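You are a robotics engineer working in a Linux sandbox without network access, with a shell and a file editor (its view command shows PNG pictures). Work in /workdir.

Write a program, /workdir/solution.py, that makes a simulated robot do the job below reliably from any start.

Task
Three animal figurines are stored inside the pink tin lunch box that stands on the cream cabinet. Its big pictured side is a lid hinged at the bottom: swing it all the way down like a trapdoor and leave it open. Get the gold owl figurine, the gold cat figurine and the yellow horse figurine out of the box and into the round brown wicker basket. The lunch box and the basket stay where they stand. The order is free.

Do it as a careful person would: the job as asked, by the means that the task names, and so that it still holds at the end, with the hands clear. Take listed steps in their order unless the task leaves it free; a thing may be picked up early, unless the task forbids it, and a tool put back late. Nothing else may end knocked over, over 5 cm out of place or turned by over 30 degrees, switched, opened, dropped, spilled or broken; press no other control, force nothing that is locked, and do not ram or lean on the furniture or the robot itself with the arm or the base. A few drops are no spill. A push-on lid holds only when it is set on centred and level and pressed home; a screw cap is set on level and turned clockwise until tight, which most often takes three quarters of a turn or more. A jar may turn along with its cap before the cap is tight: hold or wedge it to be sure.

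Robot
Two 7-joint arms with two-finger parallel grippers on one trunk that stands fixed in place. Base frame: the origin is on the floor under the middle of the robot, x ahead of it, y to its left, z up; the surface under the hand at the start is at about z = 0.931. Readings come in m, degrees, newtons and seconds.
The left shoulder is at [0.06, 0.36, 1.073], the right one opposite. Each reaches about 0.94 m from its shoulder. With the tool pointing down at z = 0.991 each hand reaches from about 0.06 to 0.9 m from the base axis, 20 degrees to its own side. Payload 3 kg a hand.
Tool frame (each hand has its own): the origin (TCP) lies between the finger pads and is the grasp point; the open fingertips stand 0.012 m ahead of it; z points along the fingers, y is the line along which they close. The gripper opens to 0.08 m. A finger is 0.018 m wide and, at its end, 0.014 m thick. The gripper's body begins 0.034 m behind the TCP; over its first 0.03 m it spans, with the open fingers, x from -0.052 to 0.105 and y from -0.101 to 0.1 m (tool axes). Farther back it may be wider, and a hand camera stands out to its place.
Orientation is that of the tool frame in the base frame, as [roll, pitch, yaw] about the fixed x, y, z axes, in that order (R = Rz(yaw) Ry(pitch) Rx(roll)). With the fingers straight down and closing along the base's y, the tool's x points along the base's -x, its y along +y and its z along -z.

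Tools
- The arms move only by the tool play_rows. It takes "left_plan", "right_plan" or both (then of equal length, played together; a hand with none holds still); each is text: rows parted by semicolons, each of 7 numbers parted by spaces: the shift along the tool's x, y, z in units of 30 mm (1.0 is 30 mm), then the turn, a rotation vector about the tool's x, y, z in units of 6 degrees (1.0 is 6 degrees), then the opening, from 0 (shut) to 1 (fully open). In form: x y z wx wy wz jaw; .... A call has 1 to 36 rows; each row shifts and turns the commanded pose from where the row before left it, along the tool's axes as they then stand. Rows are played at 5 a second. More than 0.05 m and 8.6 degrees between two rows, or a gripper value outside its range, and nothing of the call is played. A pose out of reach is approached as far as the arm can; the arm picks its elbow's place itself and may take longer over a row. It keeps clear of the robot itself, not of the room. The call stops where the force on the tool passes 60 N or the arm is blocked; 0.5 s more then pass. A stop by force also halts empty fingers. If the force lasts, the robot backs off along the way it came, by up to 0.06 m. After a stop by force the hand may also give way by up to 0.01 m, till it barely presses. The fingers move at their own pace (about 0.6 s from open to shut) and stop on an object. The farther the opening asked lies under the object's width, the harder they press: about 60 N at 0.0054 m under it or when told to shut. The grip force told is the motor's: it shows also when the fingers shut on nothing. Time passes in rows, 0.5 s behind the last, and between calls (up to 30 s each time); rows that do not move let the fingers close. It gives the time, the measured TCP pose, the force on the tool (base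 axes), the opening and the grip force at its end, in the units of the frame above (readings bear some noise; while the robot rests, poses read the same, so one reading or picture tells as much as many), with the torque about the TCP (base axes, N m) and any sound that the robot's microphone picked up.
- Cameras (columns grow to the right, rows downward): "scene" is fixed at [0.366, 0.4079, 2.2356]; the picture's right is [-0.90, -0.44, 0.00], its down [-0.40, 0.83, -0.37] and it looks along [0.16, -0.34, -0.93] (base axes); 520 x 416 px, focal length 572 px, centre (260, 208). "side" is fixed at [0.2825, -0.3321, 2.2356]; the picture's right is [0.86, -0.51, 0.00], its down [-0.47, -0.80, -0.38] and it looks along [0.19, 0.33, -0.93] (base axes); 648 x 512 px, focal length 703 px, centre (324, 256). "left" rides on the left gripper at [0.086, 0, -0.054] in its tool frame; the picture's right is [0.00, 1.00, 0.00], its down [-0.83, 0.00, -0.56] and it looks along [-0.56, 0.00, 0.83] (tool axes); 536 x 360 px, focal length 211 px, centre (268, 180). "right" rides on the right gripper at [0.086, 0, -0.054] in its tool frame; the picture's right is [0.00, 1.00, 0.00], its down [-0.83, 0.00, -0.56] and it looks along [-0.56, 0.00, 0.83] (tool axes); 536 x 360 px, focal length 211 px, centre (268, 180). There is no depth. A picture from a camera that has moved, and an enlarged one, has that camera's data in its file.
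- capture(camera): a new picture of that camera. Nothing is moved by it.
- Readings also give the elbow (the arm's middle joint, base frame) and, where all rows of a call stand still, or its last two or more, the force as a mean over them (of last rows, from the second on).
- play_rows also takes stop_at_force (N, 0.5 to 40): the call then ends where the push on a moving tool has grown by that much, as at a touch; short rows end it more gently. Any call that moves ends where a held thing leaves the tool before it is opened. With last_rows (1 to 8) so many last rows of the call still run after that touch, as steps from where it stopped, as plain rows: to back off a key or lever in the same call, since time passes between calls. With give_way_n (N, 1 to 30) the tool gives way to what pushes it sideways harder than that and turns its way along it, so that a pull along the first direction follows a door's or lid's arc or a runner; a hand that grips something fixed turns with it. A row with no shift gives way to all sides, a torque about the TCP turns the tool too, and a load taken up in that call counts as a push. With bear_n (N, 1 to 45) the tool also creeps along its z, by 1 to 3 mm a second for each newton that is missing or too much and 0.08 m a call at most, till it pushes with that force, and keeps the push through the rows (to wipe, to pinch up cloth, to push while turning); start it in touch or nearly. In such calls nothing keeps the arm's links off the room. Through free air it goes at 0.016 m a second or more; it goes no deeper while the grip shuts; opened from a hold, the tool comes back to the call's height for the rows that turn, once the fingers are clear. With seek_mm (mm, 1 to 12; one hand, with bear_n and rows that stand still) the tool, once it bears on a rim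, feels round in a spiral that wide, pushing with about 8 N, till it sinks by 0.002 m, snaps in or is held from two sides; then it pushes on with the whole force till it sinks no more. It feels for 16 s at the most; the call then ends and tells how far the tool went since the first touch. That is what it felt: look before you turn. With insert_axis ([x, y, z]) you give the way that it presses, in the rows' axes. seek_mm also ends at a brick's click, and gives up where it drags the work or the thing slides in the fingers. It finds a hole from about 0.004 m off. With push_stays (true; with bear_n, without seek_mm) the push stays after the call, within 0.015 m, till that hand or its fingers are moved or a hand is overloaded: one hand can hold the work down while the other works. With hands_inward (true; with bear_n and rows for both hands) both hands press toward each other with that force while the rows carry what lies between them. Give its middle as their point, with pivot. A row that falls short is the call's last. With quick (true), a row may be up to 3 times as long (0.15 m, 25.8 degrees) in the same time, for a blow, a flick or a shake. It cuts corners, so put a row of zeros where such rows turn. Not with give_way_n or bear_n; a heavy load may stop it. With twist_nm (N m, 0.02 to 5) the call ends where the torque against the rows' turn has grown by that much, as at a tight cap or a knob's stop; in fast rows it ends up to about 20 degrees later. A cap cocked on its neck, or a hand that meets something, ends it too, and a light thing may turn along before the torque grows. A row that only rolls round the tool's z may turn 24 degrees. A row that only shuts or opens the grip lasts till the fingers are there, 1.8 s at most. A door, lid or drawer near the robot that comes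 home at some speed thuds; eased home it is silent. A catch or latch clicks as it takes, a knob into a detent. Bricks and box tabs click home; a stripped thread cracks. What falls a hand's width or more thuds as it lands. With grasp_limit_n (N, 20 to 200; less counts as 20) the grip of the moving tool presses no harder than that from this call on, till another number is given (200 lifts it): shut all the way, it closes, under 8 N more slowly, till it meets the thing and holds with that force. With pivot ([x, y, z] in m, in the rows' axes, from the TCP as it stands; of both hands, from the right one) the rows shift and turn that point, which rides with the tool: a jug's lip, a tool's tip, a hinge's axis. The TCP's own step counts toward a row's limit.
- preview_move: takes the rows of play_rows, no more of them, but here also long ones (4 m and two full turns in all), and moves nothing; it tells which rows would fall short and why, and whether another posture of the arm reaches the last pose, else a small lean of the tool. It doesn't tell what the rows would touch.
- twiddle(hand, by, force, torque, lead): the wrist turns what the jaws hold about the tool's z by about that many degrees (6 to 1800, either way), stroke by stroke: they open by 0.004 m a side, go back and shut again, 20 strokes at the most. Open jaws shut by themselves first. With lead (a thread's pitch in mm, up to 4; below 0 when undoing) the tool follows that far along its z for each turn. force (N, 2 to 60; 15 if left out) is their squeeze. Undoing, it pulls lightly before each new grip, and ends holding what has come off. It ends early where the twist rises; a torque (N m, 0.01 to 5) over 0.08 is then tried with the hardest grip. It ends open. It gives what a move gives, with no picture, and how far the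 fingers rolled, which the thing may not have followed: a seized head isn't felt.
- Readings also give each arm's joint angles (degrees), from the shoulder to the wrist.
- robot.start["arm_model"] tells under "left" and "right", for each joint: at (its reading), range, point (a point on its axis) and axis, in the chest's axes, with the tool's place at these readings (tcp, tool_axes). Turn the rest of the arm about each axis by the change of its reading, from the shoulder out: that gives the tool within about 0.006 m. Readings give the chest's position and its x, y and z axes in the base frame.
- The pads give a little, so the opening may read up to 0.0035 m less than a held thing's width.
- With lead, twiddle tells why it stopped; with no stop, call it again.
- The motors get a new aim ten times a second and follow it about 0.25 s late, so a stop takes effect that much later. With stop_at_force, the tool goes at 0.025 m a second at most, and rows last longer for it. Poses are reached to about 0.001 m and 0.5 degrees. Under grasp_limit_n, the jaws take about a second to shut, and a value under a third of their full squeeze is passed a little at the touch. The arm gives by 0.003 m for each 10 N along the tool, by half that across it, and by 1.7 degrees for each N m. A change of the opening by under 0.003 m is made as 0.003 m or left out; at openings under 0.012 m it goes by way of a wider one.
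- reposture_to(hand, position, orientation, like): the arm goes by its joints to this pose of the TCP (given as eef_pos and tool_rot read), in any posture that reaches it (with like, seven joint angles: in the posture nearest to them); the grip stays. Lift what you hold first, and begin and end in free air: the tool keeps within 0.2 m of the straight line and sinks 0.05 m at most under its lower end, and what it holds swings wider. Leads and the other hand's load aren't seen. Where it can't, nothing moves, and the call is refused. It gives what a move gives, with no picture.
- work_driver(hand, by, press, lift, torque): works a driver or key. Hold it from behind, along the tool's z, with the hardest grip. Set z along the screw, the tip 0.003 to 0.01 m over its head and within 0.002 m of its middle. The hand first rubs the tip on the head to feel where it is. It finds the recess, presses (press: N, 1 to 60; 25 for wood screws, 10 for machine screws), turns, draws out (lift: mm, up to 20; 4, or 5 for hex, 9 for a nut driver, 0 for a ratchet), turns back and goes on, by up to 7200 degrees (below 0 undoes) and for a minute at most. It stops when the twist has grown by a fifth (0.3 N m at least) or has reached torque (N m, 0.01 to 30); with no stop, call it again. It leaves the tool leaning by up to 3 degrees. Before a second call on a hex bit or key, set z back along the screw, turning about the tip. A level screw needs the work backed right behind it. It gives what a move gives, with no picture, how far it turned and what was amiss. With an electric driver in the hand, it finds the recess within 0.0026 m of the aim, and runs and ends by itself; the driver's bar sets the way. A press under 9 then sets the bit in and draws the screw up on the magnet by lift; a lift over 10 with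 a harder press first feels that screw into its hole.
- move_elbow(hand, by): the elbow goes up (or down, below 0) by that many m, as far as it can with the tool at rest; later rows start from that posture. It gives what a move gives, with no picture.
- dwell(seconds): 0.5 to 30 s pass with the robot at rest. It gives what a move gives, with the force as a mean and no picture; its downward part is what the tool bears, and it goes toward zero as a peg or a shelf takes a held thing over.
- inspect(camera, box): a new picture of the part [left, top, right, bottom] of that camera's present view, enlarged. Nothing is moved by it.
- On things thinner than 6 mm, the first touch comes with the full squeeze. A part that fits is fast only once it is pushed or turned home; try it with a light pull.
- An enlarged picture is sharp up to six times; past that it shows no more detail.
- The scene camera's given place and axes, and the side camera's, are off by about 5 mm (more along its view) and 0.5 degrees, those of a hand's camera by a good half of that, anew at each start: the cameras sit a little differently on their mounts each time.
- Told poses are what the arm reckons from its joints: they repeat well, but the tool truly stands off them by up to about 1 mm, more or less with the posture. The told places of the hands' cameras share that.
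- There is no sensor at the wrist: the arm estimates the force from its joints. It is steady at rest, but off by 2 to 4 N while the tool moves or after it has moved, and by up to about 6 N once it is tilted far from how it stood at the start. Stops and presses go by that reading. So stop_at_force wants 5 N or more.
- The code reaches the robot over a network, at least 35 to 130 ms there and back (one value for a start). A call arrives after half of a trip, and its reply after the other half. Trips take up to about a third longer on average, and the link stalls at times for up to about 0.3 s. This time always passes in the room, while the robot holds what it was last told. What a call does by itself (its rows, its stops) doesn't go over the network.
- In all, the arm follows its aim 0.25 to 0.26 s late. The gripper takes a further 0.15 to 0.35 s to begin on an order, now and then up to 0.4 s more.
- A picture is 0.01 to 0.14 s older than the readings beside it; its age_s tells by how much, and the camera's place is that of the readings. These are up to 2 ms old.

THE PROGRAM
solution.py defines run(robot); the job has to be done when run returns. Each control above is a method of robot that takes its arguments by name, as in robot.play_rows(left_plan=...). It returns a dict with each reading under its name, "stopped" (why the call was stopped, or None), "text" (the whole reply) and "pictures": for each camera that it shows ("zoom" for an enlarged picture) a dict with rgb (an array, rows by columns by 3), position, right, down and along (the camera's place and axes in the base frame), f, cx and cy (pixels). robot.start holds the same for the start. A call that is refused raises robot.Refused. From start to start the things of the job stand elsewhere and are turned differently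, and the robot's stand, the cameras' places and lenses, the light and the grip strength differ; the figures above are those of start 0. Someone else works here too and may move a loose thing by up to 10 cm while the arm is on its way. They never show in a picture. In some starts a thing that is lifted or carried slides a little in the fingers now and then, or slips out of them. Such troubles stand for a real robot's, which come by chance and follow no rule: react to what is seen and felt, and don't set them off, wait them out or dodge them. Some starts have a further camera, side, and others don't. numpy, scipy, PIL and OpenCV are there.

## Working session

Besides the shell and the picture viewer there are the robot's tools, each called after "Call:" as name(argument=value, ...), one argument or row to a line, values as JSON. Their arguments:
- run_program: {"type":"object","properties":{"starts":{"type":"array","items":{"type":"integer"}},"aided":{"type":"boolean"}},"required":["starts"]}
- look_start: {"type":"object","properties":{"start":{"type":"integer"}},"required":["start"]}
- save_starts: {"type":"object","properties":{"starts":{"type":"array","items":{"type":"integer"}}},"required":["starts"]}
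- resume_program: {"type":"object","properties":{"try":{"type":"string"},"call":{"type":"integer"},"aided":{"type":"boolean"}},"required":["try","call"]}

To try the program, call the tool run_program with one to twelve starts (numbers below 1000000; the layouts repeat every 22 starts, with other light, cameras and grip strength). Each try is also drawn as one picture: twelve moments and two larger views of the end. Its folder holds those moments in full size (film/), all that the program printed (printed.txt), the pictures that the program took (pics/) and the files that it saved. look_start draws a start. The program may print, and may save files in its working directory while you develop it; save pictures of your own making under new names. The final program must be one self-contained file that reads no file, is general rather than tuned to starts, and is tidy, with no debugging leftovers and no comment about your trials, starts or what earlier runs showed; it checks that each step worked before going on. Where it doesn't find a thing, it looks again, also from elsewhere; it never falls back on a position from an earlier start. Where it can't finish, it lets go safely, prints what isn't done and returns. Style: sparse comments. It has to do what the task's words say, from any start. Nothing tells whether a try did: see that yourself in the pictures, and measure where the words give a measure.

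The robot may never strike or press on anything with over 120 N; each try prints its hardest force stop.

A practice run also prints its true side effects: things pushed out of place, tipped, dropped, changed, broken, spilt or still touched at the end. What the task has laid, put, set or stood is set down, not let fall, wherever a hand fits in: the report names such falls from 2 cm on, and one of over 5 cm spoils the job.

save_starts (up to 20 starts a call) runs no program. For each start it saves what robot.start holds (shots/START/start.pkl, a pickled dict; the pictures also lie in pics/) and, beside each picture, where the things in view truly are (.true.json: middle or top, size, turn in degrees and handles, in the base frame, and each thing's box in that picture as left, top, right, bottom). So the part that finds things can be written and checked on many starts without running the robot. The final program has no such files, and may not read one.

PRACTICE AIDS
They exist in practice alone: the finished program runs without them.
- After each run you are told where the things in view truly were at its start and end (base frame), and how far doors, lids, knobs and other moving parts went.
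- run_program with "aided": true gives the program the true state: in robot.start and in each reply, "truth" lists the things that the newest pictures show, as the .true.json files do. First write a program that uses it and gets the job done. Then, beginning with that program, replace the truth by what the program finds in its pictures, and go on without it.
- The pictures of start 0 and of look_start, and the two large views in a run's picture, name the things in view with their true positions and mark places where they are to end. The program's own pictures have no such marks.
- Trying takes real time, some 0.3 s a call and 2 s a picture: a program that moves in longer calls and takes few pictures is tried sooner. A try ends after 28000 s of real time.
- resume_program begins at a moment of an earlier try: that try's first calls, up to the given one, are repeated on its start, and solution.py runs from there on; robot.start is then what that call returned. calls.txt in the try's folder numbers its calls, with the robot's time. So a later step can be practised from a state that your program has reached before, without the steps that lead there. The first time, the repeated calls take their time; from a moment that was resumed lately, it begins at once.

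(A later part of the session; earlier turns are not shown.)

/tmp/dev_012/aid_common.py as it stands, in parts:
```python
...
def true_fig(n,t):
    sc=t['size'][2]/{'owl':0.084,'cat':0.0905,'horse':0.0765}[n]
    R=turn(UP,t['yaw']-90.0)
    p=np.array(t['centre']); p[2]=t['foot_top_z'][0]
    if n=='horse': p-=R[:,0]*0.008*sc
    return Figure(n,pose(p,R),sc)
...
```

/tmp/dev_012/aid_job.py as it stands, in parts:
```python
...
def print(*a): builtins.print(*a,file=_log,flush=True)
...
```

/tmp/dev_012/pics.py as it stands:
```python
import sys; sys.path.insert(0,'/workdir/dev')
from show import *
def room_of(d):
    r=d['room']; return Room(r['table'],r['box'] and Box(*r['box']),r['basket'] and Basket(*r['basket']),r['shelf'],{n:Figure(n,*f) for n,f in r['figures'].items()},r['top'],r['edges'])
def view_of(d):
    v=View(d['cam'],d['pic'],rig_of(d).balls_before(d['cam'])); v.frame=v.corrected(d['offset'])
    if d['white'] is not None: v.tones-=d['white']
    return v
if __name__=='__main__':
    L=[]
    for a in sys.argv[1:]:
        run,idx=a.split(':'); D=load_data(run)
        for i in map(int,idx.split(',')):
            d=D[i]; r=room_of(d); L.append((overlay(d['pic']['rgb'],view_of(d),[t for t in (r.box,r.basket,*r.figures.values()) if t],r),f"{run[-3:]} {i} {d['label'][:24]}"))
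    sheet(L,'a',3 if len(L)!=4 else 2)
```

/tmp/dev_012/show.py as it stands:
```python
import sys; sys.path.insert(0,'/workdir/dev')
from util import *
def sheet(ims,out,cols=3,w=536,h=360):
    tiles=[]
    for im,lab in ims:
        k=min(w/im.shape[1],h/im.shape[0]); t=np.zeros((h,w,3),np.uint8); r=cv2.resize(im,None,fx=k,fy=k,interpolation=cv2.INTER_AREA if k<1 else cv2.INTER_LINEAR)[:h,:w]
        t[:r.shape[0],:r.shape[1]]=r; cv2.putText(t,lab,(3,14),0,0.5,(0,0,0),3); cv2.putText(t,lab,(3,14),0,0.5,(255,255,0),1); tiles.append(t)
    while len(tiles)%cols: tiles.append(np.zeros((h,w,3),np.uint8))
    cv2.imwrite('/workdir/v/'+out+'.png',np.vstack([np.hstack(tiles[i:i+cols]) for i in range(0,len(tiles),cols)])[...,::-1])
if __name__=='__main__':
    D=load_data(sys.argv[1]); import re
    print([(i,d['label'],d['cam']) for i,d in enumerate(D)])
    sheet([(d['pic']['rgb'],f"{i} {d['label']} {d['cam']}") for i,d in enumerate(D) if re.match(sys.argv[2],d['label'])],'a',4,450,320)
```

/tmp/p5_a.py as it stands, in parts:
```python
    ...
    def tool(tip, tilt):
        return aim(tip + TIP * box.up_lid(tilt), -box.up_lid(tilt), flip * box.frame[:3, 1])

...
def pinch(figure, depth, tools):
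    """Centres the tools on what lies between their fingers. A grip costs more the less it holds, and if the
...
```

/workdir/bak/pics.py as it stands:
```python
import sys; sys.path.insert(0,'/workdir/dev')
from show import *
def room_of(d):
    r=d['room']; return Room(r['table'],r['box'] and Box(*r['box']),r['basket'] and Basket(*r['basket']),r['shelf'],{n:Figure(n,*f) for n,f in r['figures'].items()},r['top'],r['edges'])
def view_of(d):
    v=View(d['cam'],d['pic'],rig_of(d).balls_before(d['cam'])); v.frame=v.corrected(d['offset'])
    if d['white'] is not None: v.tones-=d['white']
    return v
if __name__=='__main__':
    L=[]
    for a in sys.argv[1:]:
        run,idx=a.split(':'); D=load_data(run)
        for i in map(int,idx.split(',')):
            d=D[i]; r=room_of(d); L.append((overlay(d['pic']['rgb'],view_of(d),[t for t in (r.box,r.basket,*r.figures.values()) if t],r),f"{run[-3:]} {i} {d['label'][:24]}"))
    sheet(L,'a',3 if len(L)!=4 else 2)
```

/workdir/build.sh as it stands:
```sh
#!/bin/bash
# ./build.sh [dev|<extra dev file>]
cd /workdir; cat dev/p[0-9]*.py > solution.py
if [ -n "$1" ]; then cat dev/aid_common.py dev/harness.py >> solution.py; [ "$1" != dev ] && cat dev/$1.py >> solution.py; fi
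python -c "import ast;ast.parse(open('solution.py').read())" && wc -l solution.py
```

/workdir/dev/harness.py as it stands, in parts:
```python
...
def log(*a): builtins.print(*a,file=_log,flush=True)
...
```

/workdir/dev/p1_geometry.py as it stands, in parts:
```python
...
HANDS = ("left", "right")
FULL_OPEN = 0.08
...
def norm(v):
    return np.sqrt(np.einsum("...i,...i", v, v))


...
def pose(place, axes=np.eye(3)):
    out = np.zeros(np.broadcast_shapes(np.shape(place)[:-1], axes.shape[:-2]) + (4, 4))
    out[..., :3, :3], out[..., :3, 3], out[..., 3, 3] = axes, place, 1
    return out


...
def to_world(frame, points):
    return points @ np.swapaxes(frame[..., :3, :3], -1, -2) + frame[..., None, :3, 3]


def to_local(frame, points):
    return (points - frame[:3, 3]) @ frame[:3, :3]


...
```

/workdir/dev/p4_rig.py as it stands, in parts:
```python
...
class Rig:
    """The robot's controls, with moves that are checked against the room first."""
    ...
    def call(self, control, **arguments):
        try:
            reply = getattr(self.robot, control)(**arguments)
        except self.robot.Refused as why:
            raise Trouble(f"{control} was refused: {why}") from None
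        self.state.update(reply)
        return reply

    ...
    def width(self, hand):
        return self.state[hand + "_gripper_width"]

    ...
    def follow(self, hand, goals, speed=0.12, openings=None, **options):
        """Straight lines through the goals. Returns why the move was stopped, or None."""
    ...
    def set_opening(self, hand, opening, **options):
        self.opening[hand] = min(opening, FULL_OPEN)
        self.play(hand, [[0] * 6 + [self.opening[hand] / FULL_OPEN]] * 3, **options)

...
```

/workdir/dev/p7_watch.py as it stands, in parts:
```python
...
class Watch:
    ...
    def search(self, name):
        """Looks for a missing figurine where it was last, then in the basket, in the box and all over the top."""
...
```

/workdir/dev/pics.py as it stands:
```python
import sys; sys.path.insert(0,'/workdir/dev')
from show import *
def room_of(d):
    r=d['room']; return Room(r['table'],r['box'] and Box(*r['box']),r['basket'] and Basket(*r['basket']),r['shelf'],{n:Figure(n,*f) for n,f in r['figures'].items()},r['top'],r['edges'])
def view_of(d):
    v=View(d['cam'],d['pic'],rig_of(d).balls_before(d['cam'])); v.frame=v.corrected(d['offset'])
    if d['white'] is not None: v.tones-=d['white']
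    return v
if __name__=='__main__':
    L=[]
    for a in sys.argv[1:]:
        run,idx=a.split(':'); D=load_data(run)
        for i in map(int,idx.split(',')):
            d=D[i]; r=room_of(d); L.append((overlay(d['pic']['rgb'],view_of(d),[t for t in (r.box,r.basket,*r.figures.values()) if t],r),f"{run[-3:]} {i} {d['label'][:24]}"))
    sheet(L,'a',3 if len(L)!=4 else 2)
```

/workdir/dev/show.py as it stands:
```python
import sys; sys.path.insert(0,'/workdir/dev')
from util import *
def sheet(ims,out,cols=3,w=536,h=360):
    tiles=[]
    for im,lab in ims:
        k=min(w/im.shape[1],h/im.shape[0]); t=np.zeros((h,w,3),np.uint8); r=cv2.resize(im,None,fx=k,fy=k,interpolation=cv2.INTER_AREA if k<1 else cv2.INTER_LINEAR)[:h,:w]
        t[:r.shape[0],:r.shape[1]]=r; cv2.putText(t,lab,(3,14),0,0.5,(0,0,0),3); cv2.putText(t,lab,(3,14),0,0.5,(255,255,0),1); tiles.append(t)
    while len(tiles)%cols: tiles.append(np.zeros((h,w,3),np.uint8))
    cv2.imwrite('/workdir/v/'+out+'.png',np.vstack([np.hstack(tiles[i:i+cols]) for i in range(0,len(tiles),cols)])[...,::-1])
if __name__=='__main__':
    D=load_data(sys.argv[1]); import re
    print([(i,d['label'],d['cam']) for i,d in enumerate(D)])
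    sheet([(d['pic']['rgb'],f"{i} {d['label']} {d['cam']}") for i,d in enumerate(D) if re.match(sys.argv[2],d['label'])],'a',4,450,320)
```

```bash
cd /workdir; grep -h "events" runs/01[6-9]_*/printed.txt /dev/null | grep -o "carry [a-z]*: the [a-z]* slid" | sort | uniq -c; for d in $(grep -l "slid in" runs/01[6-9]_*/log.txt); do echo "== $d"; grep -B14 -A3 "^carry.*slid" $d | grep "play\|plan_tr\|compare\|slid" | cut -c1-150 | tail -7; done; cat dev/grips.py
```

```text
      3 carry cat: the cat slid
== runs/019_start101/log.txt
     #107 play r 175.6 [0.7044, 0.1921, 1.0057] F [-1.0, 0.7, -0.9] w 0.0299 q [ 44  49   4  67 -68  47  95]  gap 0.067 
     #108 play r 177.6 [0.7038, 0.1926, 1.0137] F [-2.0, -0.1, 4.1] w 0.0247 q [ 44  48   4  67 -67  47  94]  gap 0.071 
     #110 play r 179.9 [0.7038, 0.1926, 1.0138] F [-1.0, -0.4, 1.4] w 0.0247 q [ 44  48   4  67 -67  47  94]  gap 0.071 stopped in row 1 (right hand):
carry cat TROUBLE the cat slid in the fingers
     #111 play r 182.0 [0.7035, 0.1927, 1.0152] F [-2.1, -0.1, 1.1] w 0.0367 q [ 44  48   4  67 -67  47  94]  gap 0.071 
     #112 play r 184.0 [0.6593, 0.1974, 1.086] F [-2.0, 0.1, 0.9] w 0.0367 q [ 46  38   5  74 -65  52  93]  gap 0.071 
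     #113 play r 185.6 [0.6594, 0.1974, 1.086] F [-2.0, -0.3, 1.0] w 0.0801 q [ 46  38   5  74 -65  52  93]  gap 0.071 
== runs/019_start92/log.txt
     #108 play r 174.7 [0.7936, -0.0293, 1.0002] F [1.9, 0.6, 0.2] w 0.03 q [  20   41   14   90 -123   59  -46]  gap 0.034 
     #109 play r 175.8 [0.7931, -0.0303, 1.0241] F [2.7, 1.2, 1.9] w 0.0234 q [  20   39   15   90 -121   59  -48]  gap 0.057 
     #111 play r 178.1 [0.7934, -0.0304, 1.0239] F [2.9, 1.6, 4.0] w 0.0228 q [  20   39   14   90 -121   59  -48]  gap 0.057 stopped in row 1 (right 
carry cat TROUBLE the cat slid in the fingers
     #112 play r 179.5 [0.7933, -0.0301, 1.0238] F [1.8, 0.4, 2.6] w 0.0348 q [  20   39   14   90 -121   59  -48]  gap 0.057 
     #113 play r 181.5 [0.7402, -0.0157, 1.0677] F [1.8, 0.7, 1.7] w 0.0348 q [  22   29   16  100 -117   61  -49]  gap 0.079 
     #114 play r 183.1 [0.7403, -0.0157, 1.068] F [1.6, 0.7, 1.6] w 0.0801 q [  22   29   16  100 -117   61  -49]  gap 0.079 
== runs/019_start93/log.txt
     #118 play r 182.4 [0.5643, 0.0262, 1.0005] F [0.3, 1.5, 2.7] w 0.029 q [  30   20   24  122 -106   74  -40]  gap 0.043 
     #119 play r 183.2 [0.5648, 0.026, 1.0026] F [1.9, 1.2, -0.5] w 0.029 q [  31   21   23  122 -109   78  -38]  gap 0.032 
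     #120 play r 184.2 [0.565, 0.0248, 1.0271] F [2.4, 0.9, 2.1] w 0.0222 q [  31   18   23  123 -108   77  -40]  gap 0.056 
carry cat TROUBLE the cat slid in the fingers
     #122 play r 187.4 [0.5654, 0.0254, 1.0321] F [0.8, 1.8, 1.1] w 0.012 q [  31   18   23  122 -108   78  -40]  gap 0.059 
     #123 play r 189.4 [0.5122, 0.0385, 1.0713] F [2.1, 0.8, 0.9] w 0.012 q [  33   11   26  126 -101   79  -43]  gap 0.073 
     #124 play r 191.1 [0.5125, 0.0381, 1.0714] F [1.8, 0.4, 2.2] w 0.08 q [  33   10   26  127 -102   78  -43]  gap 0.073 
import sys; sys.path.insert(0,'/workdir/dev')
from util import *
for run in sorted(sum((glob.glob(f'/workdir/runs/{p}') for p in sys.argv[1:]),[])):
    if not os.path.exists(run+'/data.pkl') or not os.path.exists(run+'/log.txt'): continue
    D=pickle.load(open(run+'/data.pkl','rb')); L=open(run+'/log.txt').read().split('\n'); pic=None; out=[]
    for i,l in enumerate(L):
        m=re.match(r'     pic (\d+) (\w+)',l)
        if m: pic=int(m[1]); cam=m[2]
        if l.startswith('plan_transfer'): kind='B' if 'BASKET' in l else 'L'
        m=re.match(r'line_up (\w+) \d',l)
        if m:
            n=m[1]; d=D[pic]; t=d['truth'][n+' figurine']; tool=d['tools'][cam].copy(); ws=[]; res='ok'
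            for j in range(i+1,len(L)):
                mm=re.match(r'     #\d+ play . [\d.]+ \[(.*?)\] F .* w ([\d.]+)',L[j])
                if mm: ws.append(float(mm[2])); p=np.array(eval(mm[1]))
                if L[j].startswith('grip'): tool[:3,3]=p; k=len(ws)-1
                if 'TROUBLE' in L[j]: res=L[j][:5]+'!'+('slip' if 'left the tool' in L[j] else '')
                if L[j].startswith('carry') or 'TROUBLE' in L[j]: break
            if t['tilt']>10: out.append(f'{n}{kind} lying {res}'); continue
            f=true_fig(n,t); P=to_local(tool,to_world(f.frame,f.scale*np.array([g.point for g in f.shape.grips]))); g=norm(P).argmin()
            out.append(f'{n}{kind}{g} x{P[g,0]*1000:+.0f} z{P[g,2]*1000:+.0f} w{ws[k]*1000:.1f}>{ws[-2 if "slip" in res else -1]*1000:.1f} {res}')
    print(run[-11:].replace('start',''),' | '.join(out))
```

```bash
cd /workdir; export OMP_NUM_THREADS=1; python dev/pics.py 019_start93:35,37,45,47
```

```text
(no output)
```

View /workdir/v/a.png

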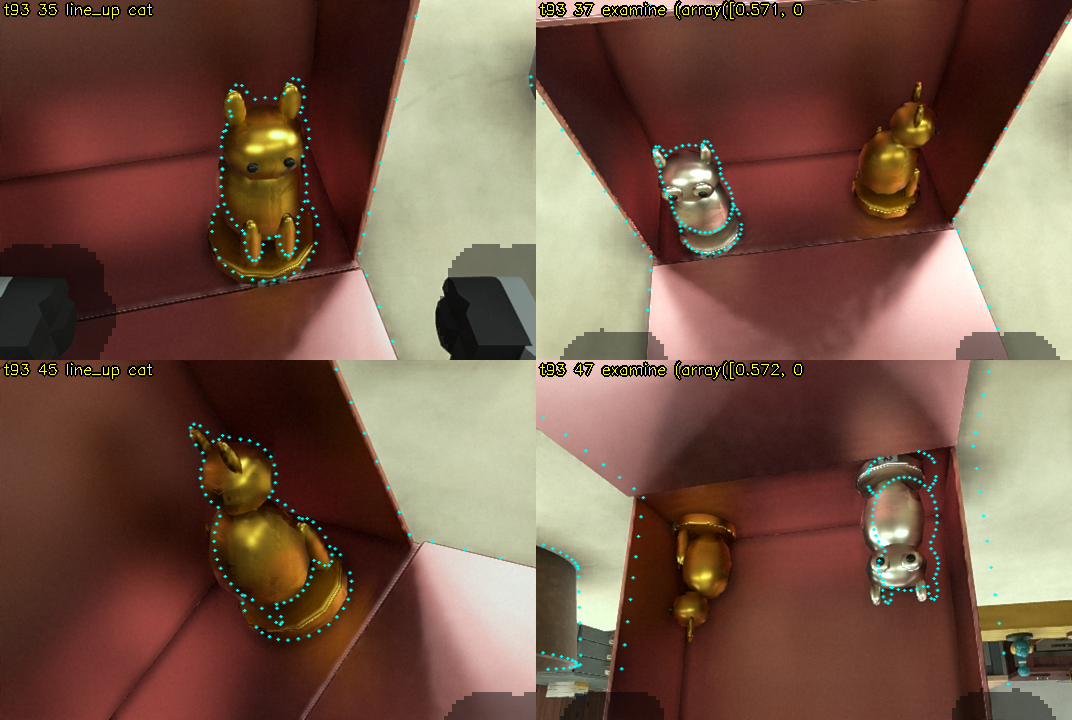

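```bash
cd /workdir; export OMP_NUM_THREADS=1; python dev/grips.py '01[6-9]_*' > /tmp/g.txt; python - <<'EOF'
for l in open('/tmp/g.txt'):
    n,_,r=l.strip().partition(' ')
    print(n,' | '.join(x.strip() for x in r.split('|') if 'catL' in x or 'owlL' in x)[:200])
EOF
```

```text
016_48 catL0 x+4 z-9 w29.4>29.4 ok | owlL0 x+1 z+9 w33.3>33.3 ok
016_58 catL0 x-0 z-0 w29.9>24.9 ok | owlL0 x-1 z-2 w34.5>30.7 ok
016_60 catL0 x+0 z+1 w28.7>28.6 ok | owlL0 x+0 z+2 w33.3>33.3 ok
016_61 catL0 x+0 z-0 w27.8>27.8 ok | owlL0 x-2 z+0 w31.2>30.6 ok
016_65 catL0 x+1 z+0 w30.7>30.7 ok | owlL0 x-3 z-2 w34.8>34.6 ok
016_66 catL0 x-2 z-6 w30.0>29.5 ok | owlL0 x-2 z-1 w34.3>33.5 ok
016_67 catL0 x-0 z-3 w29.2>29.2 ok | owlL0 x-1 z+2 w32.4>32.4 ok
016_68 catL0 x+1 z-3 w30.2>30.2 ok | owlL0 x-1 z-3 w34.3>33.7 ok
016_69 catL0 x-2 z+1 w28.4>26.2 ok | owlL0 x+1 z+2 w31.6>31.6 ok
016_70 catL0 x+2 z-2 w30.9>30.7 ok | owlL0 x-1 z-2 w35.1>35.1 ok
017_71 catL0 x-1 z+2 w28.9>28.9 ok | owlL0 x+0 z-1 w32.9>32.9 ok
017_72 catL0 x+1 z-1 w29.6>29.0 ok | owlL0 x+0 z-1 w33.6>31.6 ok | owlL lying carry!slip | owlL lying ok
017_73 catL0 x-0 z-1 w28.6>28.6 ok | owlL0 x+0 z+1 w31.6>31.5 ok
017_74 catL0 x+1 z-2 w28.5>28.5 ok | owlL0 x-0 z+0 w33.0>33.0 ok
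017_75 catL0 x+1 z-6 w29.8>29.8 ok | owlL0 x+2 z+2 w33.6>33.6 ok
017_76 catL0 x-1 z+3 w28.2>28.2 ok | owlL0 x-0 z+3 w32.0>32.0 ok
017_77 catL0 x+1 z-2 w29.1>29.1 ok | owlL0 x-1 z+1 w32.9>32.5 ok
017_78 catL0 x-0 z-2 w28.8>28.6 ok | owlL0 x-0 z+1 w31.9>31.9 ok
017_79 catL0 x+1 z+0 w28.8>28.5 ok | catL lying grip ! | catL lying ok | owlL0 x+0 z-0 w33.3>32.7 ok
017_80 catL0 x-0 z-2 w30.7>30.4 ok | owlL0 x-1 z-2 w34.9>34.9 ok
017_81 catL0 x+1 z+1 w29.0>29.0 ok | owlL0 x+0 z-3 w33.0>33.0 ok
017_82 catL0 x+1 z+1 w29.2>29.2 ok | owlL0 x-0 z-0 w33.2>33.2 ok
018_83 owlL0 x+1 z+0 w32.3>32.3 ok | catL0 x-9 z+5 w1.9>1.9 grip ! | catL1 x-75 z+278 w79.7>79.7 ok | catL1 x-89 z+238 w79.7>79.7 ok | catL1 x-84 z+225 w79.7>79.7 ok | catL0 x+5 z-1 w79.7>79.7 ok | catL0 x+3
018_84 catL0 x+0 z-3 w30.2>29.1 ok | owlL0 x+0 z+2 w34.8>34.8 ok
018_85 catL0 x-0 z+0 w29.0>29.0 ok | owlL0 x-0 z+2 w32.8>32.8 ok
018_86 catL0 x-1 z-0 w29.0>29.0 ok | owlL0 x+0 z+1 w32.8>32.2 ok
018_87 catL0 x-1 z+1 w30.4>30.4 ok | owlL0 x-0 z+1 w34.0>34.0 ok
018_88 catL0 x-3 z-0 w30.0>30.0 ok | owlL0 x+1 z+3 w33.8>33.8 ok
018_89 owlL0 x+0 z+2 w32.5>32.5 ok | catL0 x-2 z+3 w32.0>30.3 ok
018_90 catL0 x-0 z-1 w29.5>29.5 ok | owlL0 x+1 z+0 w33.3>33.3 ok
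018_91 catL0 x+0 z+2 w27.6>27.6 ok | owlL0 x-1 z-3 w32.4>31.7 ok
018_92 owlL0 x-0 z+2 w33.9>33.9 ok | catL0 x-3 z+2 w30.6>29.4 ok
19_100 catL0 x-0 z-5 w29.1>29.1 ok | owlL0 x+1 z+0 w32.1>31.9 ok
19_101 catL0 x-0 z-2 w29.9>24.7 carry! | catL0 x+2 z-1 w28.9>28.9 carry!slip | catL0 x-5 z+4 w28.7>26.9 ok | owlL0 x-0 z+1 w33.3>33.3 ok
019_83 owlL0 x-0 z+0 w31.7>31.7 ok | catL0 x-0 z+0 w29.4>29.4 ok
019_89 catL0 x+0 z+0 w29.1>29.1 ok | owlL0 x+0 z+1 w32.6>32.6 carry!slip | owlL0 x-3 z+1 w32.6>32.6 ok
019_92 catL0 x-1 z+1 w30.0>22.8 carry! | catL0 x-0 z+2 w29.4>29.4 ok | owlL0 x-0 z+2 w33.9>33.9 ok
019_93 catL0 x-1 z+3 w29.0>22.2 carry! | catL0 x+0 z-0 w0.0>0.0 grip ! | owlL1 x-6 z+2 w30.9>30.8 ok | catL0 x-6 z+1 w80.0>80.0 ok | catL0 x-8 z+1 w80.0>80.0 ok | catL0 x-7 z+1 w80.0>80.0 ok | catL0 x-5 z+1 
019_94 catL0 x+0 z-3 w29.4>29.4 ok | owlL0 x+1 z-0 w33.0>33.0 ok
019_95 catL0 x-0 z-1 w29.1>29.1 ok | owlL0 x+1 z+2 w31.4>31.4 ok
019_96 catL0 x+0 z-3 w29.0>28.7 ok | owlL0 x+0 z+0 w33.0>32.4 ok
019_97 catL0 x+0 z+0 w30.0>30.0 ok | owlL0 x-0 z+1 w33.5>33.5 ok
019_98 catL0 x+1 z+0 w29.2>29.2 ok | owlL0 x+1 z-3 w32.2>32.0 ok
019_99 catL0 x+0 z-2 w29.2>29.2 ok | owlL0 x+0 z+1 w33.2>33.2 ok
```

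```bash
cd /workdir; sed -n 145,152p runs/019_start93/calls.txt | cut -c1-160; cat dev/aid_common.py; cat dev/x_depth.py | head -30
```

```text
145 228.7 s inspect
146 231.4 s play_rows
147 234.2 s play_rows
148 236.4 s play_rows
149 238.6 s play_rows
150 240.1 s play_rows
151 242.1 s play_rows
152 243.9 s play_rows
SHELF_TRUE={0:(-.292,.178),1:(-.228,.25),2:(-.128,.25),3:(-.179,.249),4:(-.286,.31),5:(-.134,.251),6:(-.124,.25),7:(-.336,.25),8:(-.291,.185),9:(-.252,.25),10:(-.137,.249),11:(-.357,.248),12:(-.285,.286),13:(-.258,.249),14:(-.287,.221),15:(-.131,.25),16:(-.185,.251),17:(-.29,.312),18:(-.294,.177),19:(-.374,.251),20:(-.253,.249),21:(-.29,.30)}
PIV_TRUE=np.array([[0.733,0.187],[0.706,0.132],[0.592,0.171],[0.634,0.225],[0.778,0.037],[0.548,0.091],[0.603,0.111],[0.845,0.091],[0.716,0.277],[0.723,0.105],[0.585,0.215],[0.85,0.191],[0.773,0.083],[0.675,0.255],[0.778,0.08],[0.628,0.129],[0.663,0.125],[0.781,0.131],[0.699,0.279],[0.766,-0.334],[0.663,0.189],[0.723,0.061]])
def true_fig(n,t):
    sc=t['size'][2]/{'owl':0.084,'cat':0.0905,'horse':0.0765}[n]
    R=turn(UP,t['yaw']-90.0)
    p=np.array(t['centre']); p[2]=t['foot_top_z'][0]
    if n=='horse': p-=R[:,0]*0.008*sc
    return Figure(n,pose(p,R),sc)
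def true_box(T):
    l=T['lunch box lid']; p=np.array(l['pivot']); ax=np.array(l['axis'])
    return Box(aim(p,UP,np.cross(UP,ax)),(T['lunch box']['foot_top_z'][1]-T['lunch box']['foot_top_z'][0])/0.2055 if 'lunch box' in T else 1.0,l['now'])
def true_room(T):
    box=true_box(T); b=T['wicker basket']; z=b['foot_top_z'][0]
    k=int(np.argmin(norm(PIV_TRUE-box.frame[:2,3])))
    return Room(z,box,Basket(np.array([*b['centre'][:2],z]),b['size'][0]/2,b['size'][2]),box.frame@pose(np.array([*SHELF_TRUE[k],0])),
                {n:true_fig(n,T[n+' figurine']) for n in SHAPES},shifted(box.frame,-0.005*UP),(SHELF_TRUE[k][0]-0.045,SHELF_TRUE[k][0]+0.495,SHELF_TRUE[k][1]-0.665))
np.set_printoptions(precision=4, suppress=True, linewidth=200)
def run(robot):
    rig=Rig.__new__(Rig); rig.robot=robot; rig.state=dict(robot.start); rig.opening={h:FULL_OPEN for h in HANDS}
    h='right'
    def truth():
        r=rig.call('capture',camera=h); t=[t for t in r['truth'] if t['name']=='cat figurine' and t['size'][2]<0.1][0]
        f=true_fig('cat',t); return t,to_world(f.frame,f.scale*np.array([(0.0056,0,0.0665)]))[0]
    R=rig.tool(h)[:3,:3]
    for short in (-2,0,2,3,4,5,6,7,8):
        t,head=truth(); g=pose(head-short/1000*R[:,2]-0.002*UP,R)
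        rig.set_opening(h,0.037)
        rig.follow(h,[backed_off(g,0.005),g],speed=0.025)
        t1,head1=truth()
        rig.opening[h]=0; st=rig.play(h,[[0]*7]*3,grasp_limit_n=40); w0=rig.width(h); rig.call('dwell',seconds=2); w1=rig.width(h)
        t2,head2=truth()
        print(short,'head in tool',(to_local(rig.tool(h),np.array([head,head1,head2]))*1000).round(1).tolist(),t2['yaw'],t2['tilt'],w0,w1,st)
        if w1<0.005: break
```

```bash
cd /workdir; cat > dev/x_close.py <<'EOF'
def run(robot):
    rig=Rig.__new__(Rig); rig.robot=robot; rig.state=dict(robot.start); rig.opening={h:FULL_OPEN for h in HANDS}
    h='right'
    def truth():
        r=rig.call('capture',camera=h); t=[t for t in r['truth'] if t['name']=='cat figurine' and t['size'][2]<0.1][0]
        print(rig.opening[h],rig.width(h),rig.state[h+'_grasp_force'],rig.state[h+'_ft_force'],(1000*to_local(rig.tool(h),np.array(t['centre']))).round(1),t['yaw'],t['tilt'],t['foot_top_z'])
    truth(); print(rig.tool(h))
    for o in (0.032,0.029,0.026,0.023,0.02,0.017,0.013):
        rig.set_opening(h,o); truth()
EOF
./build.sh x_close
```

```text
2196 solution.py
```

Call:
resume_program(
  try="019_start93",
  call=148,
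  aided=true,
)

```text
start 93: the program ran to its end; ended at 243 s after 15 calls; force stops 0; side effects: none; picture: runs/020_start93/film.png
truly, at the start (base frame, m): lunch box lid middle [0.537, 0.092, 1.018], turned to 7.0 degrees (shut 0.0, open 90.0); owl figurine middle [0.575, 0.154, 0.975], turned -94.0 degrees; wicker basket middle [0.602, -0.223, 0.978], turned 134.0 degrees; horse figurine middle [0.578, 0.089, 0.971], turned -94.0 degrees; cat figurine middle [0.567, 0.024, 0.978], turned -94.0 degrees; lunch box middle [0.591, 0.088, 1.03], turned -94.0 degrees; paperback book middle [0.525, 0.447, 1.063], turned -4.0 degrees; compact disc case middle [0.553, 0.522, 1.281], turned -96.0 degrees; compact disc case middle [0.553, 0.522, 1.291], turned -92.0 degrees; compact disc case middle [0.553, 0.522, 1.302], turned -96.0 degrees; paperback book middle [0.532, 0.469, 1.063], turned -4.0 degrees; compact disc case middle [0.553, 0.522, 1.313], turned -97.0 degrees; paperback book middle [0.532, 0.493, 1.063], turned -4.0 degrees; paperback book middle [0.528, 0.516, 1.063], turned -4.0 degrees; paperback book middle [0.533, 0.541, 1.063], turned -4.0 degrees; paperback book middle [0.533, 0.564, 1.063], turned -4.0 degrees
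truly, at the end (base frame, m): lunch box lid middle [0.468, 0.092, 0.937], turned to 88.2 degrees (shut 0.0, open 90.0); owl figurine middle [0.577, 0.152, 0.975], turned -93.0 degrees; wicker basket middle [0.602, -0.223, 0.978], turned 134.0 degrees; horse figurine middle [0.613, -0.25, 0.973], turned -90.0 degrees; cat figurine middle [0.605, 0.008, 0.978], turned -13.0 degrees; lunch box middle [0.594, 0.085, 1.03], turned -93.0 degrees; compact disc case middle [0.553, 0.522, 1.281], turned -96.0 degrees; compact disc case middle [0.553, 0.522, 1.291], turned -92.0 degrees; paperback book middle [0.525, 0.447, 1.063], turned -4.0 degrees; compact disc case middle [0.553, 0.522, 1.302], turned -96.0 degrees; compact disc case middle [0.553, 0.522, 1.313], turned -97.0 degrees; paperback book middle [0.532, 0.469, 1.063], turned -4.0 degrees; paperback book middle [0.532, 0.493, 1.063], turned -4.0 degrees; paperback book middle [0.528, 0.516, 1.063], turned -4.0 degrees; paperback book middle [0.533, 0.541, 1.063], turned -4.0 degrees; paperback book middle [0.533, 0.564, 1.063], turned -4.0 degrees
truly, parts that move: lunch box lid turns from 0 (shut) to 90 (open) degrees: 7 at the start, 7 to 88.2 on the way, 88.2 at the end
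0.08 0.035 0.0 [1.1, 2.8, 3.1] [-19.8   4.3  13.1] -10.0 0 [0.933, 1.023]
[[-0.2371 -0.6883  0.6856  0.5843]
 [-0.4385 -0.5539 -0.7078  0.022 ]
 [ 0.8669 -0.4684 -0.1705  0.9994]
 [ 0.      0.      0.      1.    ]]
0.032 0.032 0.0 [0.5, 3.1, 3.4] [-20.    3.7  13.9] -9.0 0 [0.933, 1.023]
0.029 0.029 0.1 [1.6, 0.7, 3.0] [-19.1   4.1  16.8] -13.0 0 [0.933, 1.023]
0.026 0.026 0.0 [1.4, 0.8, 2.8] [-19.2   3.3  18.9] -11.0 0 [0.933, 1.023]
0.023 0.0231 0.0 [1.7, 0.7, 2.5] [-17.7   4.2  23.3] -12.0 0 [0.933, 1.023]
0.02 0.0202 0.0 [1.7, 0.7, 2.6] [-17.7   4.2  23.3] -12.0 0 [0.933, 1.023]
0.017 0.0172 0.1 [1.6, 0.6, 2.7] [-17.5   4.   24.7] -13.0 0 [0.933, 1.023]
0.013 0.0131 0.0 [1.9, 0.5, 2.5] [-17.4   3.1  28.1] -13.0 0 [0.933, 1.023]
```

```bash
cd /workdir; grep -A2 "^carry cat\|^carry owl" runs/019_start99/log.txt | cut -c1-120; cat > dev/x_close.py <<'EOF'
def run(robot):
    rig=Rig.__new__(Rig); rig.robot=robot; rig.state=dict(robot.start); rig.opening={h:FULL_OPEN for h in HANDS}
    h=min(HANDS,key=rig.width)
    def truth():
        r=rig.call('capture',camera=h); t=min([t for t in r['truth'] if 'figurine' in t['name'] and t['size'][2]<0.1],key=lambda t:norm(t['centre']-rig.tool(h)[:3,3]))
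        return t,true_fig(t['name'].split()[0],t)
    R=rig.tool(h)[:3,:3]
    for z in (54,57,60,63,66,69,72,75,78):
        rig.set_opening(h,0.05); t,f=truth(); g=pose(to_world(f.frame,f.scale*np.array([(0.002,0,z/1000)]))[0],R)
        rig.follow(h,[g],speed=0.025); g=rig.tool(h)
        rig.set_opening(h,0,grasp_limit_n=20); t2,f2=truth()
        print(f.name,'%.3f'%f.scale,(1000*to_local(f.frame,g[:3,3])/f.scale).round(1),'w/s %.1f'%(1000*rig.width(h)/f.scale),'model %.1f'%(1000*pinch(f,0,g[None])[1][0]/f.scale),(1000*to_local(f2.frame,rig.tool(h)[:3,3])/f.scale).round(1),t2['yaw'],t2['tilt'])
EOF
./build.sh x_close
```

```text
carry cat 0.0s 
     #117 play l 179.4 [0.7218, 0.1488, 0.9994] F [1.1, -2.7, -1.8] w 0.0412 q [  1  23  18 124  -1 -15  -8]  gap 0.079 
     #118 play l 181.4 [0.7211, 0.148, 1.0935] F [-2.3, -2.0, -0.9] w 0.0412 q [ -8  13  27 122  -1  -3  -6]  gap 0.079 
--
carry cat 0.1s 
     #139 play l 213.1 [0.7357, -0.1079, 0.9985] F [1.6, -1.6, -0.3] w 0.04 q [ 26  47  15  65 -22  52  31]  gap 0.079 
     #140 play l 215.1 [0.7354, -0.1079, 1.0927] F [-0.5, -3.5, 0.1] w 0.04 q [ 28  45  15  55 -20  63  28]  gap 0.079 
--
carry owl 0.0s 
     #165 play l 249.1 [0.7218, 0.1489, 0.9973] F [0.6, -2.4, -1.5] w 0.0452 q [  30   22   -6  116 -125   49  -33]  gap
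     #166 play l 251.1 [0.7218, 0.1494, 1.0922] F [-1.7, -2.2, -3.0] w 0.0452 q [  30   13   -7  116 -119   44  -44]  ga
--
carry owl 0.1s 
     #197 play r 300.0 [0.7947, -0.1318, 0.9967] F [0.1, 0.2, 0.8] w 0.0448 q [ 18  34  -2  87   8  40 -18]  gap 0.079 
     #198 play r 302.7 [0.7786, -0.1411, 1.087] F [0.2, -1.2, -0.6] w 0.0448 q [ 18  26  -2  86   7  48 -18]  gap 0.079 
2199 solution.py
```

Call:
resume_program(
  try="019_start99",
  call=165,
  aided=true,
)

```text
start 99: the program ran to its end; ended at 290 s after 45 calls; force stops 0; side effects: figure is still touched; picture: runs/021_start99/film.png
truly, at the start (base frame, m): lunch box lid middle [0.839, 0.191, 1.015], turned to 7.0 degrees (shut 0.0, open 90.0); owl figurine middle [0.876, 0.255, 0.969], turned -92.0 degrees; wicker basket middle [0.775, -0.11, 0.972], turned -139.0 degrees; horse figurine middle [0.882, 0.19, 0.965], turned -92.0 degrees; cat figurine middle [0.872, 0.125, 0.972], turned -92.0 degrees; paperback book middle [0.591, 0.551, 1.056], turned -2.0 degrees; paperback book middle [0.597, 0.574, 1.056], turned -2.0 degrees; paperback book middle [0.596, 0.598, 1.056], turned -2.0 degrees; paperback book middle [0.591, 0.621, 1.056], turned -2.0 degrees; paperback book middle [0.595, 0.646, 1.056], turned -2.0 degrees
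truly, at the end (base frame, m): lunch box lid middle [0.765, 0.193, 0.932], turned to 88.2 degrees (shut 0.0, open 90.0); owl figurine middle [0.727, 0.151, 0.976], turned -92.0 degrees; wicker basket middle [0.773, -0.11, 0.972], turned -138.0 degrees; horse figurine middle [0.781, -0.079, 0.967], turned -109.0 degrees; cat figurine middle [0.741, -0.11, 0.974], turned -90.0 degrees; lunch box middle [0.895, 0.19, 1.028], turned -92.0 degrees
truly, parts that move: lunch box lid turns from 0 (shut) to 90 (open) degrees: 7 at the start, 7 to 88.2 on the way, 88.2 at the end
owl 0.976 [ 2.6 -0.  54.1] w/s 34.8 model 32.9 [ 2.4  1.  54.2] -92.0 2
owl 0.976 [ 1.2  0.2 56.9] w/s 34.4 model 33.0 [ 1.3  0.1 56.8] -92.0 2
owl 0.976 [ 2.9 -0.4 59.5] w/s 34.4 model 33.1 [ 2.8  0.6 59.7] -93.0 2
owl 0.976 [ 2.1  0.  62.9] w/s 34.0 model 33.2 [ 2.2 -0.1 62.9] -93.0 2
owl 0.976 [ 2.2  0.8 66.1] w/s 34.0 model 33.2 [ 2.2  0.7 66.2] -92.0 2
owl 0.976 [ 1.  -0.7 68.7] w/s 33.6 model 33.0 [ 1.1  0.3 68.8] -92.0 2
owl 0.976 [ 2.7 -0.1 72.6] w/s 33.2 model 33.0 [ 2.7 -0.3 72.6] -93.0 2
owl 0.976 [ 2.1  0.7 74.5] w/s 32.8 model 33.0 [ 2.9  0.4 74.5] -92.0 2
owl 0.976 [ 1.8 -0.3 78.5] w/s 31.6 model 29.0 [ 1.9 -0.4 78.5] -92.0 2
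```

```bash
cd /workdir; for s in 100 98 94; do grep -m1 -A1 "^carry cat" runs/019_start$s/log.txt | cut -c1-130; done
```

```text
carry cat 0.0s 
     #116 play r 193.0 [0.6451, 0.0481, 1.004] F [-2.0, 1.6, 3.4] w 0.041 q [ 59  28 -20 101 -56  44 104]  gap 0.075 
carry cat 0.0s 
     #138 play r 218.1 [0.4642, 0.1665, 1.007] F [1.3, -0.2, 2.3] w 0.041 q [ 57  25  12 112 -97  76 -45]  gap 0.061 
carry cat 0.0s 
     #151 play r 248.0 [0.4771, 0.0733, 1.0011] F [-0.6, -1.7, -0.4] w 0.0416 q [ 54  18   9 123 -94  77 -40]  gap 0.063 
```

Call:
resume_program(
  try="019_start98",
  call=138,
  aided=true,
)

```text
start 98: the program ran to its end; ended at 267 s after 45 calls; force stops 0; side effects: figure is still touched; picture: runs/022_start98/film.png
truly, at the start (base frame, m): lunch box lid middle [0.575, 0.214, 1.02], turned to 7.0 degrees (shut 0.0, open 90.0); owl figurine middle [0.605, 0.28, 0.977], turned -88.0 degrees; wicker basket middle [0.846, -0.091, 0.983], turned -147.0 degrees; horse figurine middle [0.615, 0.216, 0.974], turned -88.0 degrees; cat figurine middle [0.612, 0.151, 0.981], turned -88.0 degrees; lunch box middle [0.628, 0.216, 1.032], turned -88.0 degrees; paperback book middle [0.522, 0.565, 1.064], turned 2.0 degrees; paperback book middle [0.526, 0.589, 1.064], turned 2.0 degrees; paperback book middle [0.524, 0.612, 1.064], turned 2.0 degrees; paperback book middle [0.517, 0.635, 1.064], turned 2.0 degrees; paperback book middle [0.519, 0.66, 1.064], turned 2.0 degrees
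truly, at the end (base frame, m): lunch box lid middle [0.503, 0.211, 0.94], turned to 88.2 degrees (shut 0.0, open 90.0); owl figurine middle [0.605, 0.28, 0.977], turned -87.0 degrees; wicker basket middle [0.844, -0.09, 0.983], turned -148.0 degrees; horse figurine middle [0.807, -0.086, 0.976], turned -93.0 degrees; cat figurine middle [0.467, 0.164, 0.988], turned -87.0 degrees; lunch box middle [0.628, 0.216, 1.032], turned -87.0 degrees; paperback book middle [0.522, 0.565, 1.064], turned 2.0 degrees; paperback book middle [0.526, 0.589, 1.064], turned 2.0 degrees; paperback book middle [0.524, 0.612, 1.064], turned 2.0 degrees; paperback book middle [0.517, 0.635, 1.064], turned 2.0 degrees; paperback book middle [0.519, 0.66, 1.064], turned 2.0 degrees; paperback book middle [0.516, 0.683, 1.064], turned 2.0 degrees; paperback book middle [0.518, 0.708, 1.064], turned 2.0 degrees; paperback book middle [0.519, 0.731, 1.064], turned 2.0 degrees
truly, parts that move: lunch box lid turns from 0 (shut) to 90 (open) degrees: 7 at the start, 7 to 88.2 on the way, 88.2 at the end
cat 0.972 [ 1.8  0.7 54.5] w/s 33.2 model 29.5 [ 1.7 -0.4 54.2] -87.0 2
cat 0.972 [ 2.6 -0.  57.3] w/s 32.3 model 29.7 [ 2.4 -0.7 57.3] -88.0 2
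cat 0.972 [ 2.   0.  59.2] w/s 31.6 model 28.8 [ 0.9  0.2 59.8] -88.0 2
cat 0.972 [ 2.5 -0.2 62.4] w/s 31.1 model 28.8 [ 2.5 -0.3 62.4] -87.0 2
cat 0.972 [ 1.7  0.3 66.2] w/s 30.0 model 28.8 [ 1.8  0.4 66.2] -88.0 2
cat 0.972 [ 1.9  0.1 69. ] w/s 29.2 model 28.8 [ 1.8  0.1 69. ] -87.0 2
cat 0.972 [ 2.1 -0.7 72.3] w/s 28.5 model 28.8 [ 2.  -0.2 72.2] -87.0 2
cat 0.972 [ 2.  -0.2 74.8] w/s 27.8 model 28.8 [ 2.1 -0.3 74.9] -87.0 2
cat 0.972 [ 2.1 -0.5 77.7] w/s 27.1 model 28.0 [ 2.1 -0.  77.6] -87.0 2
```

```bash
cd /workdir; python - <<'EOF'
import re,collections
C=collections.defaultdict(list)
for l in open('/tmp/g.txt'):
    for x in l.strip().partition(' ')[2].split('|'):
        x=x.strip()
        if x.startswith('horse') and 'lying' not in x: C[x[:7]].append(x[8:].replace(' ok',''))
for k,v in C.items(): print(k,len(v),'; '.join(v[-22:]))
EOF
python - <<'EOF'
import re,glob
for f in sorted(glob.glob('/workdir/runs/01[6-9]_*/log.txt')):
    L=open(f).read().split('\n'); ly=False
    for i,l in enumerate(L):
        if l.startswith('plan_transfer'): p=l
        if l.startswith('compare'): ly='lying' in l
        if l.startswith('grip') and ly:
            nxt=next((x for x in L[i:] if x.startswith('advance')),'')
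            print(f[14:25],l[:40],re.search(r'lean \d+ w [-\d.]+',p)[0],'got',re.search(r' w ([\d.]+)',L[i-1])[1],'BASKET' in p,nxt[-50:] if 'TROU' in nxt else '')
EOF
grep -n "skin" dev/p*.py
```

```text
horseL0 47 x+1 z+1 w11.4>11.4; x-0 z+3 w10.8>10.8; x+1 z+2 w10.9>10.9; x+1 z+3 w10.9>10.9; x-3 z-2 w11.3>11.3; x+1 z-1 w11.9>11.9; x+1 z+2 w11.0>11.0; x-2 z-1 w11.5>11.3; x-0 z+2 w11.1>10.5; x+2 z-3 w12.3>12.3; x+1 z-3 w12.4>12.4; x+2 z+1 w10.9>10.9; x+1 z+2 w11.1>10.9; x-1 z-0 w11.7>11.7; x-0 z+3 w10.5>10.1; x+0 z+2 w10.9>10.9; x-0 z+3 w10.6>10.2; x+2 z-1 w12.2>12.2 carry!slip; x-1 z-0 w11.0>11.0; x+1 z+2 w11.0>10.5; x+1 z+3 w10.6>10.6; x+1 z-1 w12.0>12.0
horseB0 43 x-2 z+3 w10.2>10.2; x-2 z+5 w10.4>9.7; x-2 z+4 w10.5>10.7; x-2 z+2 w10.6>10.6; x-1 z+2 w11.2>10.2; x-1 z+1 w11.1>11.1; x-1 z-0 w11.1>9.4; x-1 z+7 w10.4>10.4; x-2 z+5 w10.1>9.6; x-2 z+0 w11.4>10.5; x-0 z+4 w10.8>10.8; x+0 z+2 w11.4>11.2; x-1 z+3 w10.2>10.2; x-2 z-1 w11.2>11.2; x-1 z+1 w11.1>11.1; x-1 z+0 w10.9>9.6; x+1 z+4 w11.2>10.9; x-0 z+7 w9.3>9.3 carry!slip; x-2 z+3 w10.6>10.6; x-3 z+3 w10.3>9.2; x+3 z+4 w9.8>9.7; x-2 z+6 w10.0>9.6
016_start61 grip horse TROUBLE the hand didn't get t lean 28 w 0.0163 got 0.0258 True nce horse TROUBLE the hand didn't get to the horse
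016_start61 grip owl 0.0s  lean 26 w 0.0389 got 0.0384 True 
016_start61 grip horse TROUBLE the horse wasn't grip lean 40 w 0.0086 got 0.0 True advance horse TROUBLE the horse wasn't gripped
016_start61 grip horse TROUBLE the horse wasn't grip lean 20 w 0.0095 got 0.0 True advance horse TROUBLE the horse wasn't gripped
016_start61 grip horse 0.0s  lean 33 w 0.0394 got 0.0387 False 
016_start61 grip horse 0.0s  lean 13 w 0.0391 got 0.0398 True 
016_start66 grip owl 0.0s  lean 55 w 0.0334 got 0.0325 True 
017_start72 grip owl 0.0s  lean 4 w 0.0341 got 0.0322 False e tool; the commanded pose is now the measured one
017_start72 grip owl 0.0s  lean 29 w 0.0344 got 0.0322 False 
017_start72 grip owl 0.0s  lean 15 w 0.0409 got 0.0418 True 
017_start75 grip horse 0.0s  lean 43 w 0.0417 got 0.042 True 
017_start79 grip cat TROUBLE the cat wasn't gripped lean 54 w 0.0455 got 0.0522 False advance cat TROUBLE the cat wasn't gripped
017_start79 grip cat 0.0s  lean 24 w 0.0284 got 0.0297 False 
017_start79 grip cat 0.0s  lean 32 w 0.0464 got 0.0474 True 
018_start84 grip cat 0.0s  lean 29 w 0.0434 got 0.0426 True 
018_start86 grip owl 0.0s  lean 52 w 0.0322 got 0.0333 True 
019_start95 grip horse 0.0s  lean 26 w 0.0404 got 0.0406 False 
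019_start95 grip horse 0.0s  lean 19 w 0.0064 got 0.0064 False 
019_start95 grip horse 0.0s  lean 20 w 0.0390 got 0.039 True 
019_start97 grip owl 0.0s  lean 41 w 0.0328 got 0.0348 True e tool; the commanded pose is now the measured one
019_start97 grip owl 0.0s  lean 28 w 0.0412 got 0.0415 True 
dev/p3_room.py:35:        self.skin, self.normals = self.surface()
dev/p5_plan.py:112:    """The figurine's skin in each tool's frame, and for each finger: where it would touch, the normal there, how
dev/p5_plan.py:115:    points = to_world(seen, figure.shape.skin * figure.scale).astype(np.float32)
dev/p5_plan.py:175:    best = rated(pose(random.choice(figure.shape.skin * figure.scale, count) @ figure.frame[:3, :3].T
```

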